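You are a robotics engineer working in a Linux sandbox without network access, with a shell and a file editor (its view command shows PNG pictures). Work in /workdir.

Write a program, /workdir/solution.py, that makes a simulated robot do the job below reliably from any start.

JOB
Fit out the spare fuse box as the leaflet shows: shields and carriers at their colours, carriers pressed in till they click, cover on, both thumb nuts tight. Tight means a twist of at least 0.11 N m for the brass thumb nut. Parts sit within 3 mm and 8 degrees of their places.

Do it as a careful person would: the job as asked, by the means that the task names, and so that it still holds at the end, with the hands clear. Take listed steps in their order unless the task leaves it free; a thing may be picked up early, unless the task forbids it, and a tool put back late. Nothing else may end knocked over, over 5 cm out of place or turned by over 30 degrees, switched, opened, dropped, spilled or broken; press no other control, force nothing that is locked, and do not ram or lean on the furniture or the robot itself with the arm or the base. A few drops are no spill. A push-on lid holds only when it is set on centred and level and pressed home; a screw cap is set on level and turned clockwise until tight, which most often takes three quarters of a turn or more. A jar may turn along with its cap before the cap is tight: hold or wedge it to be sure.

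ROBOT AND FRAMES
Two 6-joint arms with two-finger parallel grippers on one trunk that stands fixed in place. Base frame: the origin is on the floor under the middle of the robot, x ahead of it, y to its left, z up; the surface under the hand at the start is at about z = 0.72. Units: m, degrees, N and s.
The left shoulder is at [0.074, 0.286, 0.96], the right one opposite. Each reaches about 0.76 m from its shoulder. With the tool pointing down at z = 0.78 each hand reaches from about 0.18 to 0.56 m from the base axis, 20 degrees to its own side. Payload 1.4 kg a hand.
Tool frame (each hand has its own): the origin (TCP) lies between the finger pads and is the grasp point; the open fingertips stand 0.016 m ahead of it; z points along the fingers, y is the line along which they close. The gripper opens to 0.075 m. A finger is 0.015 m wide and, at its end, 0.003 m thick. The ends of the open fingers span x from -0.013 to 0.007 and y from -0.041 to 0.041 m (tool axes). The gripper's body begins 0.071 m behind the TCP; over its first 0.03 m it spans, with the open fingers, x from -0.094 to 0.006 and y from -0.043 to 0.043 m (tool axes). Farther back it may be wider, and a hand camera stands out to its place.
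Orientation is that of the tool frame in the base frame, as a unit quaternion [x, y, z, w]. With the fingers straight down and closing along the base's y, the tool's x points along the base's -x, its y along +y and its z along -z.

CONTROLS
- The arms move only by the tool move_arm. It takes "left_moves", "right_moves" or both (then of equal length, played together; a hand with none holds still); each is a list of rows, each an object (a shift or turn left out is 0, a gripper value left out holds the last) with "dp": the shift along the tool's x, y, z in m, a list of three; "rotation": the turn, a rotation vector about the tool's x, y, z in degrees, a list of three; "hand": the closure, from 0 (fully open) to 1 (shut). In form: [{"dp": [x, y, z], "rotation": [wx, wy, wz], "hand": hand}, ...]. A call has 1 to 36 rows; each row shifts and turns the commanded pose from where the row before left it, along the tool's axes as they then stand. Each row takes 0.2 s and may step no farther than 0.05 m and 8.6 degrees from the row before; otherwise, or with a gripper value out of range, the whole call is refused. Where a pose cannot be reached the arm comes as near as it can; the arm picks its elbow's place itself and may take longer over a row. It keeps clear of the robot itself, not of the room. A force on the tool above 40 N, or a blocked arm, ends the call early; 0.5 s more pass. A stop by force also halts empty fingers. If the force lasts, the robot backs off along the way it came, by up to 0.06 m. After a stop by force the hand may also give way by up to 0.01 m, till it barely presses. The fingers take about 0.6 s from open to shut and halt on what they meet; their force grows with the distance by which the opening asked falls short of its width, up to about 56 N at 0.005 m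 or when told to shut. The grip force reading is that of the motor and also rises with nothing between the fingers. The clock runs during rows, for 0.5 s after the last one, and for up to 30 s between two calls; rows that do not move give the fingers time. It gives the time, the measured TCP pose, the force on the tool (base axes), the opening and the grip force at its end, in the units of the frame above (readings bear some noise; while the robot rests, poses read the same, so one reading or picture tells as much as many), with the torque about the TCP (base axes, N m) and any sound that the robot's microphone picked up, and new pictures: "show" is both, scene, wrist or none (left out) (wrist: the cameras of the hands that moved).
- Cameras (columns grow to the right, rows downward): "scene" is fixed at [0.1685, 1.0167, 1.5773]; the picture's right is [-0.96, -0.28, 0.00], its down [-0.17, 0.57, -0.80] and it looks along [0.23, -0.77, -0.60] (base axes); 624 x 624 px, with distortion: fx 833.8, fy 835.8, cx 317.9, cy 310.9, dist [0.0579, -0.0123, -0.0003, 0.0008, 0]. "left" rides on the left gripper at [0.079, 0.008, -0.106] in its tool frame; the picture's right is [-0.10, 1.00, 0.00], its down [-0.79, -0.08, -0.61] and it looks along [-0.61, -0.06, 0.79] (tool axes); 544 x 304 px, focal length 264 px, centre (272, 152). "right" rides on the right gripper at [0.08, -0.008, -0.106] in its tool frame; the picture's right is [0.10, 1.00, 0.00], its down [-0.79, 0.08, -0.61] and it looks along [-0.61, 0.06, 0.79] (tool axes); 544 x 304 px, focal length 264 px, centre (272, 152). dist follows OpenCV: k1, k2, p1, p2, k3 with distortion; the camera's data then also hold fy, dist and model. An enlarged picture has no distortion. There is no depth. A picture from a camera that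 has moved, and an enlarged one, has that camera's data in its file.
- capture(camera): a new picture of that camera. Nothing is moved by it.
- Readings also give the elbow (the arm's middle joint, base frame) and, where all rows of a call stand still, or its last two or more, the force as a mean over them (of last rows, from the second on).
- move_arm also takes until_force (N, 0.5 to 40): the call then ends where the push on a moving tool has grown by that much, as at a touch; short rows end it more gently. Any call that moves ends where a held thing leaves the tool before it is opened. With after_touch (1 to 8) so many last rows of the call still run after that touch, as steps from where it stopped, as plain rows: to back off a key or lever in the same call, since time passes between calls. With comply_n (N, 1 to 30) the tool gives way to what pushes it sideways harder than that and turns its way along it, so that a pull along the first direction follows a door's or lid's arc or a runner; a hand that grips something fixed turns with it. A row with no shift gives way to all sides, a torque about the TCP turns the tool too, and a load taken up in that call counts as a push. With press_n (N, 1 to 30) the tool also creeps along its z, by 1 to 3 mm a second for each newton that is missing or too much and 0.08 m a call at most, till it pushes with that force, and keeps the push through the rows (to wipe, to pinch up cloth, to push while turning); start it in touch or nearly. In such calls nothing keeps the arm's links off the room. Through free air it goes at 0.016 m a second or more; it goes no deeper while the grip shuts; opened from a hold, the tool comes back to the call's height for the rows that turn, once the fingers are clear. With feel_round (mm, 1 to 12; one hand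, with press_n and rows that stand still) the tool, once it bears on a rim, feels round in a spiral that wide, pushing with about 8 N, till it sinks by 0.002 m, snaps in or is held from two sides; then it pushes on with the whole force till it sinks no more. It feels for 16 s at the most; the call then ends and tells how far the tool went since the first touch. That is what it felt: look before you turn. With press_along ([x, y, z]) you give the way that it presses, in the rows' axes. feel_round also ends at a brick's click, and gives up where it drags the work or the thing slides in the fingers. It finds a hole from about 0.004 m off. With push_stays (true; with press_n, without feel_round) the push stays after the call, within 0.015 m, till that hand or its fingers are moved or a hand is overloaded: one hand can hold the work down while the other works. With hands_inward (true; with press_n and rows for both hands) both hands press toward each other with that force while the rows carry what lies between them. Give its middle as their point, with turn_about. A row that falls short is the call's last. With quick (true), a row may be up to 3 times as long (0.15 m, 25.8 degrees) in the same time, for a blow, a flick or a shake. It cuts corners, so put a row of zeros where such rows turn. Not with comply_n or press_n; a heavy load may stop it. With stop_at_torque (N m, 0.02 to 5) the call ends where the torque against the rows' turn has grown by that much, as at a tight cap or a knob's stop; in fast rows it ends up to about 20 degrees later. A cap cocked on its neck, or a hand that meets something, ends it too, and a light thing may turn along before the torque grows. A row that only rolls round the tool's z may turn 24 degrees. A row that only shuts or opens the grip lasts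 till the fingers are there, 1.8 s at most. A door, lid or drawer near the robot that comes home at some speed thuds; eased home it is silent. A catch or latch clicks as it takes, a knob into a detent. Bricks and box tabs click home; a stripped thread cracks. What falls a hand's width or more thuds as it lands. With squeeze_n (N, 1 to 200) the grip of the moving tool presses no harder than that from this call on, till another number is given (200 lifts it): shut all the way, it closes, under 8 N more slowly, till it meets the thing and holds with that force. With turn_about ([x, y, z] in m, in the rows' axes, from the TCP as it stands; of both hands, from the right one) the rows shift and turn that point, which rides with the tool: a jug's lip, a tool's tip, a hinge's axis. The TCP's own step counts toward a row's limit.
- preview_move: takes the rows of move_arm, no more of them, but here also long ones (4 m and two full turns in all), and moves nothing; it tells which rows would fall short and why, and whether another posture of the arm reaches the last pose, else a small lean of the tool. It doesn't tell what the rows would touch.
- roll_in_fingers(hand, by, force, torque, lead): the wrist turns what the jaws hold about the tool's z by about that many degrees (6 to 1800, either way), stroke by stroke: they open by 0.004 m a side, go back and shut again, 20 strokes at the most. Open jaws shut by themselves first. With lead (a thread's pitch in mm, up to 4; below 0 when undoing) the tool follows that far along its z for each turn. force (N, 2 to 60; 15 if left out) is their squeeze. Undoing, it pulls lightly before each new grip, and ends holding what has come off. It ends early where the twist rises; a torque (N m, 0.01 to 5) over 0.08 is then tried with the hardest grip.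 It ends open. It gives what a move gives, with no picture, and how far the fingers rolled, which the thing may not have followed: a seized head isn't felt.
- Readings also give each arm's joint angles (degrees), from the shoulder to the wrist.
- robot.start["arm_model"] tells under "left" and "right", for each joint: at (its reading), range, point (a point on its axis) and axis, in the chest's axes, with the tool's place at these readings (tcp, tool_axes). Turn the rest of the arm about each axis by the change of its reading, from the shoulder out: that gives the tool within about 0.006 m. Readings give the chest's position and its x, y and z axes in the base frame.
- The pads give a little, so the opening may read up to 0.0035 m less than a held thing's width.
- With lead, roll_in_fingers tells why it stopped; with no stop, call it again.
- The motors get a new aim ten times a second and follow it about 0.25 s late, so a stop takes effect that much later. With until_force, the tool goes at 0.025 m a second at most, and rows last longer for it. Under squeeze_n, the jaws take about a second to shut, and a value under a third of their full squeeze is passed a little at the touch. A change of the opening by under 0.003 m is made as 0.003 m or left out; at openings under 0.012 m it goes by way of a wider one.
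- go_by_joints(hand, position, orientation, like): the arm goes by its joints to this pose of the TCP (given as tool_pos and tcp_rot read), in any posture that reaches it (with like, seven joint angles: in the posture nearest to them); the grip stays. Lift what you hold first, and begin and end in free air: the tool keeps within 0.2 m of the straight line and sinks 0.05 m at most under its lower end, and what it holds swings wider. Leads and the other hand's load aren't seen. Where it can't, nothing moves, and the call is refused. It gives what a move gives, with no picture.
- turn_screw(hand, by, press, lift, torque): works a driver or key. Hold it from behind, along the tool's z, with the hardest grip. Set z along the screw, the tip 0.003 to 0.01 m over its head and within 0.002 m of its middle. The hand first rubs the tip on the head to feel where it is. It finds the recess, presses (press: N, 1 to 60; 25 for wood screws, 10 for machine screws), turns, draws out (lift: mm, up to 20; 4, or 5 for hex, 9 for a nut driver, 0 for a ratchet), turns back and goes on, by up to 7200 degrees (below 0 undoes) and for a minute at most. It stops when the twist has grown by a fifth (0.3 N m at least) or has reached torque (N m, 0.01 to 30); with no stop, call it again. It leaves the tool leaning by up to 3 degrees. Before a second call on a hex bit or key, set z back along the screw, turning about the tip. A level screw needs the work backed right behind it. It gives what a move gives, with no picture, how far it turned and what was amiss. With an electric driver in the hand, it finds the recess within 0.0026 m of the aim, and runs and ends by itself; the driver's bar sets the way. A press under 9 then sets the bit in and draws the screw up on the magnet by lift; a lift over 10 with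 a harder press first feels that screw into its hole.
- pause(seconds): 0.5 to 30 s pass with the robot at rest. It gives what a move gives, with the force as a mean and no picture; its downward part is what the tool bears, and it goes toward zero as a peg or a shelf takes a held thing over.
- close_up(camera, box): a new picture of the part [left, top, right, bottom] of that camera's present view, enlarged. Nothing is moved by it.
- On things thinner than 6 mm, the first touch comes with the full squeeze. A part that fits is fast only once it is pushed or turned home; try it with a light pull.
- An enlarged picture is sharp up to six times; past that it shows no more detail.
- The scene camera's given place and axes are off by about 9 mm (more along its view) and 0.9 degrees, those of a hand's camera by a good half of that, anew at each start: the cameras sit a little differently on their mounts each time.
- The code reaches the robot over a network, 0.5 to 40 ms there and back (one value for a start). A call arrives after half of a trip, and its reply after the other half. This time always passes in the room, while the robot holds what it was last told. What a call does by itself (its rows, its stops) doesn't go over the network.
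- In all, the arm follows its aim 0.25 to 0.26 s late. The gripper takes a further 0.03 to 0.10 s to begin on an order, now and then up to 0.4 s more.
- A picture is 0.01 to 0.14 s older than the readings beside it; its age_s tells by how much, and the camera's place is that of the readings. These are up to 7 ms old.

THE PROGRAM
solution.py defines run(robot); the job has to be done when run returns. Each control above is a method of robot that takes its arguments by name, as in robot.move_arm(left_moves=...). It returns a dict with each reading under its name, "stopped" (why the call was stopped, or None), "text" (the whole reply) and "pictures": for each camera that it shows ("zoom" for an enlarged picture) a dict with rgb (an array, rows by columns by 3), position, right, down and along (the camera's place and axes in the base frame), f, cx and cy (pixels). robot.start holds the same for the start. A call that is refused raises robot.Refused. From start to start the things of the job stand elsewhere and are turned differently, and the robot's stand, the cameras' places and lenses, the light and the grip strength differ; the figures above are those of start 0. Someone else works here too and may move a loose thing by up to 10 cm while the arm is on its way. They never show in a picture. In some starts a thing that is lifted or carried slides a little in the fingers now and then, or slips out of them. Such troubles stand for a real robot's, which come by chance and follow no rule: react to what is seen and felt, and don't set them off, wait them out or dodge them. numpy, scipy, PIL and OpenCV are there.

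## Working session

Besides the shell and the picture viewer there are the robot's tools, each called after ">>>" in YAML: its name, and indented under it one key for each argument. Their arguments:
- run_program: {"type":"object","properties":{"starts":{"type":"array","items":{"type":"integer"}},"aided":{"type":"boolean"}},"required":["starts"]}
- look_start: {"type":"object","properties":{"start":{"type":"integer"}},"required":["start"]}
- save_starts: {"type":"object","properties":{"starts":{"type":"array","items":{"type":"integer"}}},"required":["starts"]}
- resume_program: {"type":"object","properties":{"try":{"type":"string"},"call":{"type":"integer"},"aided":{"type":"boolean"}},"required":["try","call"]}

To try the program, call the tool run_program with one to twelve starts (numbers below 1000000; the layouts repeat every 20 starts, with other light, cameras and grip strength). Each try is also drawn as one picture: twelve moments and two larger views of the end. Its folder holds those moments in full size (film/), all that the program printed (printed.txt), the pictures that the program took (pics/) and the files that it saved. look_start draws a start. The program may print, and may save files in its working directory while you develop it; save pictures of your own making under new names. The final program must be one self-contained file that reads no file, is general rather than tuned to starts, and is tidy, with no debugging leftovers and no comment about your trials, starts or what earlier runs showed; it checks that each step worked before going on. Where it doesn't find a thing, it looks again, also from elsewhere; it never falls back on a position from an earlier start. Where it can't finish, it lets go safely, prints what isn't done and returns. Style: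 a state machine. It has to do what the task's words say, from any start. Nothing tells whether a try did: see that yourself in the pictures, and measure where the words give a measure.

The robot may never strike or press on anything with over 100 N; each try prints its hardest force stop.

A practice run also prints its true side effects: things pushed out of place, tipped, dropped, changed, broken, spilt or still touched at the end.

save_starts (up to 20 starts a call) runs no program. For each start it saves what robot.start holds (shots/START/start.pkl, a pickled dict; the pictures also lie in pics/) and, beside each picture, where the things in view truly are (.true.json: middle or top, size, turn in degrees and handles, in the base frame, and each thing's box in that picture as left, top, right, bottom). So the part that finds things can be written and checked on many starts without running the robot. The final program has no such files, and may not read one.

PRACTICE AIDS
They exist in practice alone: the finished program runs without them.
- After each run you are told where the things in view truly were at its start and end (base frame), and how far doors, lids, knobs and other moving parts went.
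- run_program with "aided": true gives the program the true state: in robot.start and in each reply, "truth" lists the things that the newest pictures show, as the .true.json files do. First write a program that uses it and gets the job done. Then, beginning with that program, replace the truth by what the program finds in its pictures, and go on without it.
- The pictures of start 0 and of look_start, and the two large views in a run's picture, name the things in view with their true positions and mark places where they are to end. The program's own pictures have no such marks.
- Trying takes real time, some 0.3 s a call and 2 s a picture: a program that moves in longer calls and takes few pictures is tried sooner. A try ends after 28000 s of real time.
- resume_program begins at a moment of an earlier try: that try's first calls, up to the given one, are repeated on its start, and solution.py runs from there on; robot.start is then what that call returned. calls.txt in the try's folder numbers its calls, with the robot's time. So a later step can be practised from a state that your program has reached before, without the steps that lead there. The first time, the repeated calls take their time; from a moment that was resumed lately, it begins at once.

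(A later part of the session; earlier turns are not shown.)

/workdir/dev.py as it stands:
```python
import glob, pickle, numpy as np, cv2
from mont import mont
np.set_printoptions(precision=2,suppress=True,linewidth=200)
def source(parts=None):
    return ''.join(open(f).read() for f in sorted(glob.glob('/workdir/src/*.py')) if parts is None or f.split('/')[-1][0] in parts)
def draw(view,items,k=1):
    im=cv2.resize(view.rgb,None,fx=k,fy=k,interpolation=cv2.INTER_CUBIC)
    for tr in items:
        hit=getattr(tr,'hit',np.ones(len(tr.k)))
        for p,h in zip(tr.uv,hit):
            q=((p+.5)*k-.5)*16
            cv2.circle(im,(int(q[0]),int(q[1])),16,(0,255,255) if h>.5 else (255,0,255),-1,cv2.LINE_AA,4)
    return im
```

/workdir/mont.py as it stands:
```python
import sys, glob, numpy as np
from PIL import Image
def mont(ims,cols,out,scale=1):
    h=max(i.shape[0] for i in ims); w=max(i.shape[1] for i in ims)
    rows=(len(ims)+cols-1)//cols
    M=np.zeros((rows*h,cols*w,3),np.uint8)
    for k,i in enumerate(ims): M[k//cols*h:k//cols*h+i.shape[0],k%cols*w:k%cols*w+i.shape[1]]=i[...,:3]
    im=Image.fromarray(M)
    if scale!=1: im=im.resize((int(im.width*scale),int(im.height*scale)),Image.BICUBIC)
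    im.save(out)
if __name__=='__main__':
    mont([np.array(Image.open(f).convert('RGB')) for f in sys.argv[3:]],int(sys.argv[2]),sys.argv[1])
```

```bash
cd /workdir; cat runs/012_start4/log.txt; grep -h "mount" runs/012*/log.txt; python3 -c "
from dev import *
ims=[]
for d in sorted(glob.glob('runs/012*')):
    L=[l for l in pickle.load(open(d+'/log.pkl','rb')) if l.get('tag')]
    ims+=[L[k]['pic']['rgb'] for k in(0,4,5)]
mont(ims,3,'v/a.png')"
```

```text
mount [ 2.32 -0.51 -5.11 -0.03  0.26  0.02]
 cal l 0.80 innov [-0.    0.   -2.5   1.39  2.2   0.  ] off [ 0.05  0.02  0.01 -2.54  0.04  0.07] [-13.65   9.68]
 cal l 0.81 innov [ 0.75 -0.59  1.2   0.29 -0.21  0.34] off [ 0.23 -0.09  0.34 -2.7  -0.2   0.13] [-11.64  11.6 ]
 cal l 0.78 innov [ 1.38 -1.88  0.47 -0.53  0.1  -0.39] off [ 0.54  0.19 -0.09 -2.46  0.03  0.57] [-11.39  14.07]
 cal l 0.76 innov [-1.21  5.01 -0.79  0.28  0.4   0.17] off [ 1.11 -0.42  0.93 -2.73  0.05  1.12] [-6.06 15.02]
 cal l 0.82 innov [ 0.29 -0.56 -0.46  0.28 -0.16 -0.08] off [ 1.07 -0.44  0.96 -2.84  0.    1.09] [-6.5  15.22]
 cal l 0.79 innov [ 0.06 -1.35  0.64 -0.29  0.09 -0.17] off [ 1.1  -0.43  0.95 -2.77  0.02  1.12] [-6.22 15.47]
base [ 0.44 -0.    0.74] -1.637243761080278 [[ 0.46  1.27  0.73  0.94  0.51  0.55]
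 [-0.4  -1.45 -1.02 -0.75 -0.51 -0.58]]
err [ 1.31  1.84  0.27  0.02  0.62 -0.14]
err [ 0.95  1.99 -0.78 -0.02  0.14  0.21]
err [ 1.43 -1.65  0.88  0.18  0.    0.16]
err [ 1.1   3.38  2.7  -0.35  0.36 -0.48]
mount [-4.92  2.54 -0.9   0.05  0.12 -0.21]
 cal r 0.81 innov [ 4.58  4.91  3.51  1.36 -0.27  2.54] off [-0.49  0.29  0.2   0.72  0.87  1.96] [-5.06  7.58]
 cal r 0.81 innov [ 2.03 -0.57  1.69  0.44 -0.2  -0.14] off [-1.31  0.22  0.42  0.84  0.78  1.11] [-8.07 14.41]
 cal r 0.82 innov [-1.95  3.07 -0.52  0.18  0.41  0.46] off [-2.02  0.38  0.09  0.82  0.78  0.54] [-12.04  17.21]
 cal r 0.82 innov [-1.85 -3.38 -0.27 -0.45  0.34 -0.01] off [-1.64  0.05  0.68  0.63  0.66  0.92] [-8.43 15.81]
 cal r 0.80 innov [-0.75  2.18  1.02  0.36 -0.09  0.03] off [-1.88 -0.05  0.86  0.61  0.72  0.7 ] [-8.87 17.69]
 cal r 0.81 innov [-0.96  1.71 -0.29  0.06  0.26  0.16] off [-1.75 -0.09  0.92  0.66  0.82  0.87] [-8.13 17.1 ]
base [ 0.44 -0.    0.74] -1.637243761080278 [[ 0.29  1.22  0.69  0.69  0.6   0.52]
 [-0.37 -1.41 -1.03 -0.63 -0.62 -0.6 ]]
err [ 1.6  -2.18  0.43 -0.01  0.34  0.36]
err [ 0.55 -0.49 -1.73  0.12  0.1   0.22]
err [-1.51  1.54  0.79 -0.16 -0.14 -0.13]
err [ 3.99 -5.41  0.36  0.18  0.52  0.36]
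mount [-4.04 -3.17  6.21 -0.08  0.13 -0.07]
mount [-1.88  1.46 -2.44 -0.    0.32 -0.21]
mount [ 2.84  9.16 -3.57  0.08  0.01  0.34]
mount [-4.67 -3.15 -2.41 -0.01  0.42  0.23]
mount [ 1.37 -0.86 -4.8   0.26  0.02  0.13]
mount [-2.56 -3.5  -1.23 -0.33  0.27  0.03]
mount [ 2.84  2.2  -4.12 -0.25  0.56  0.13]
mount [-1.19  2.6  12.   -0.05  0.38  0.12]
mount [ 2.32 -0.51 -5.11 -0.03  0.26  0.02]
mount [-4.92  2.54 -0.9   0.05  0.12 -0.21]
mount [-6.73  6.87  7.93 -0.02  0.07 -0.23]
mount [-7.39  0.5   2.65  0.11  0.18  0.3 ]
```

View /workdir/v/a.png

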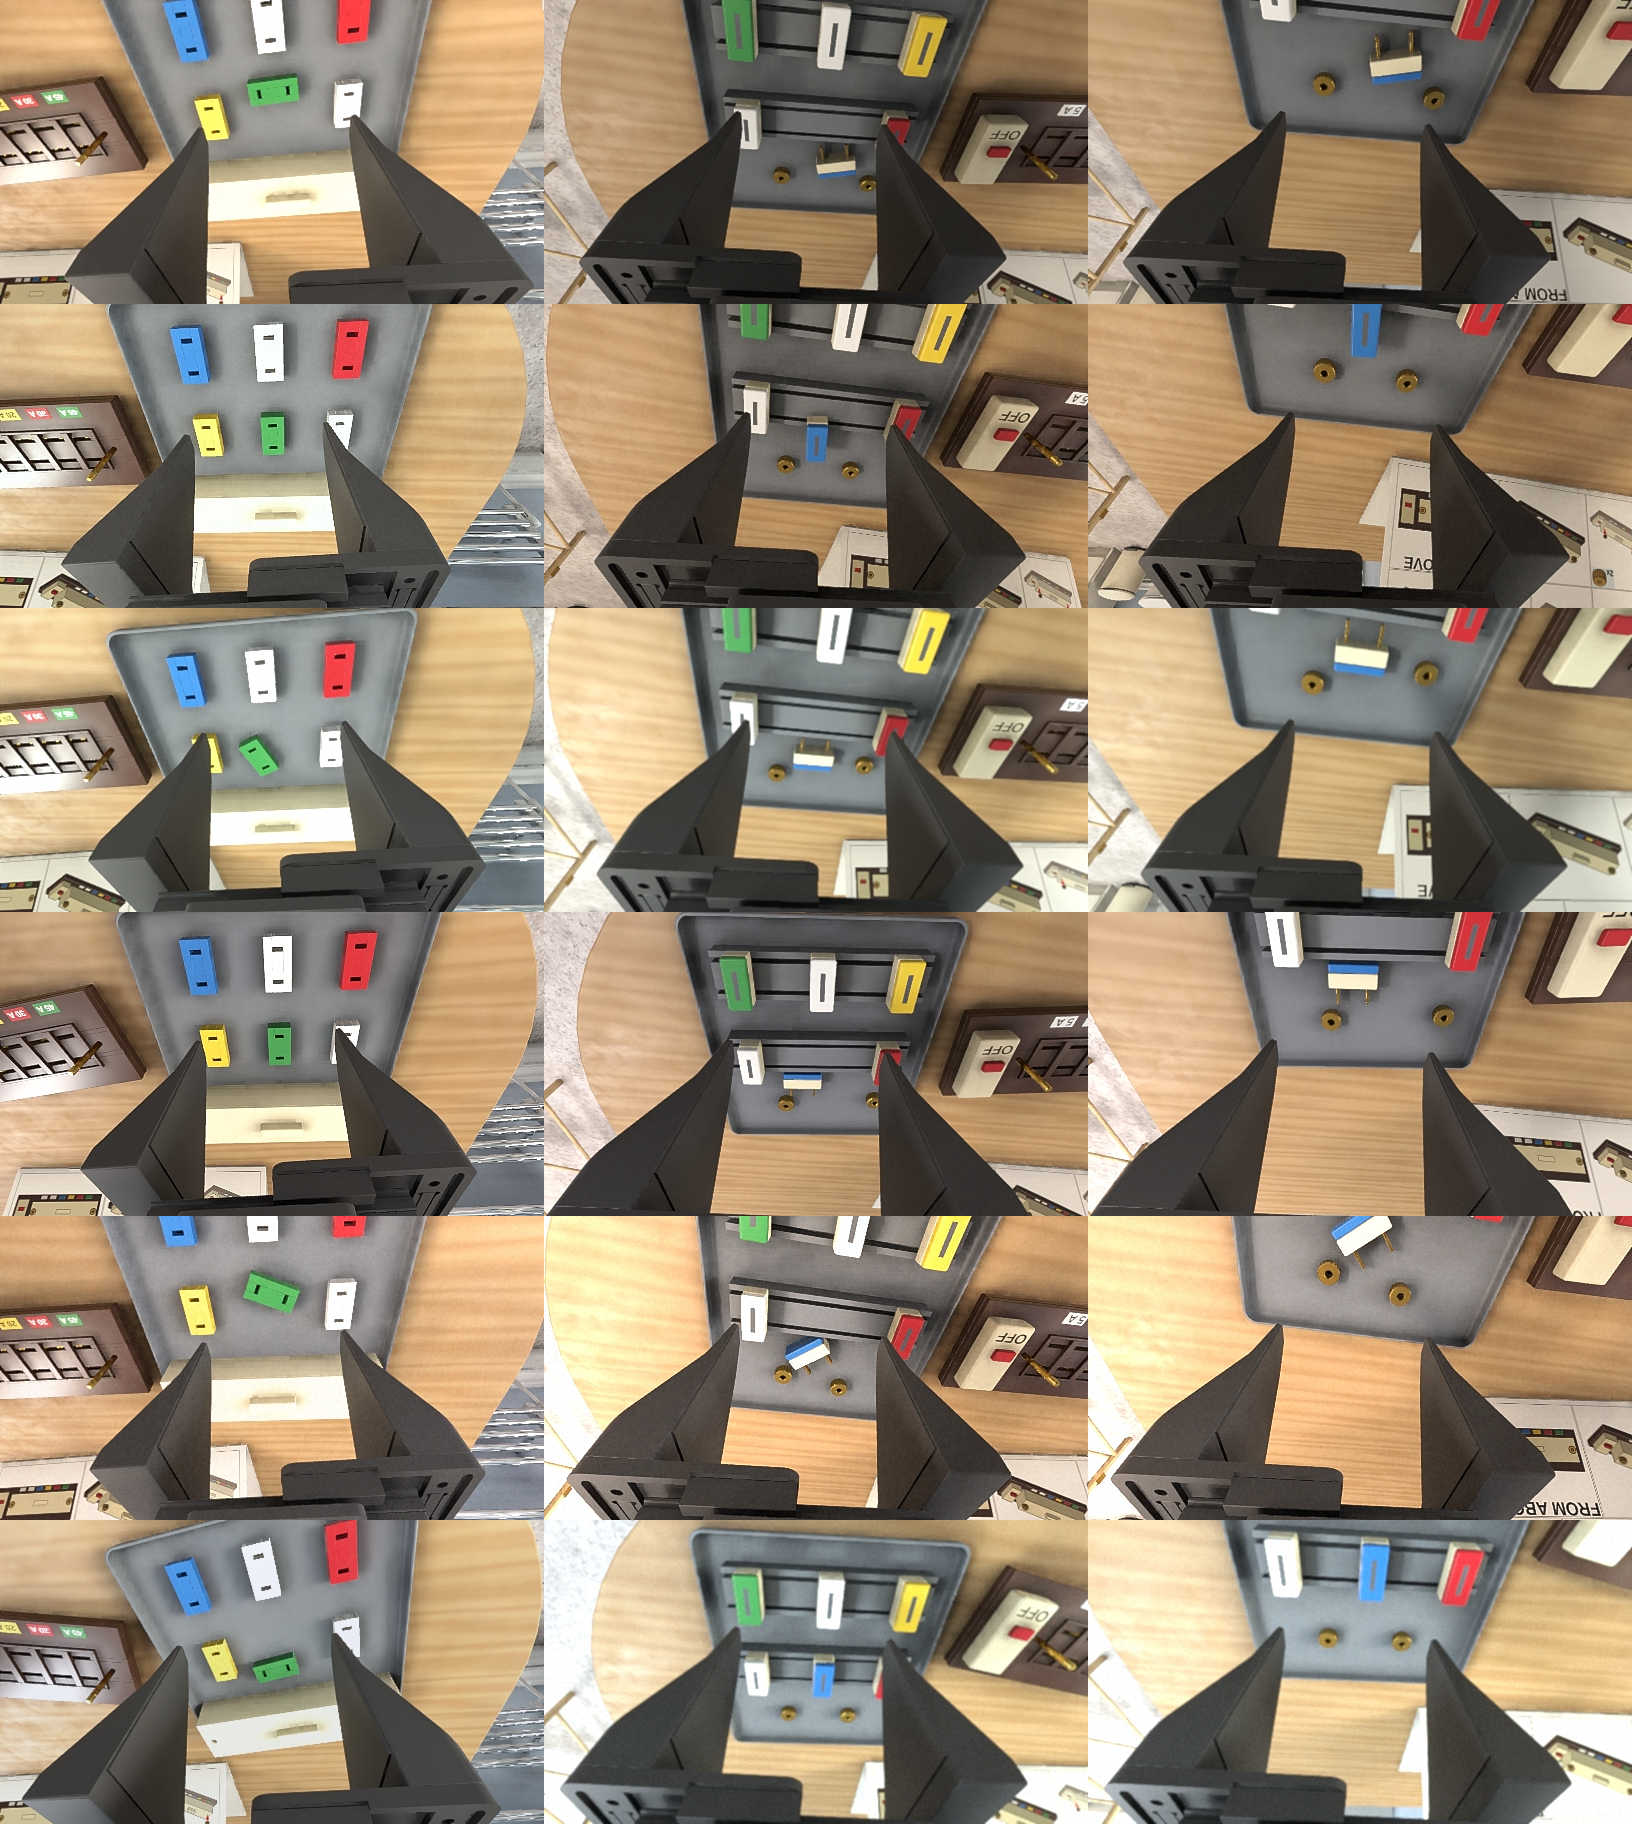

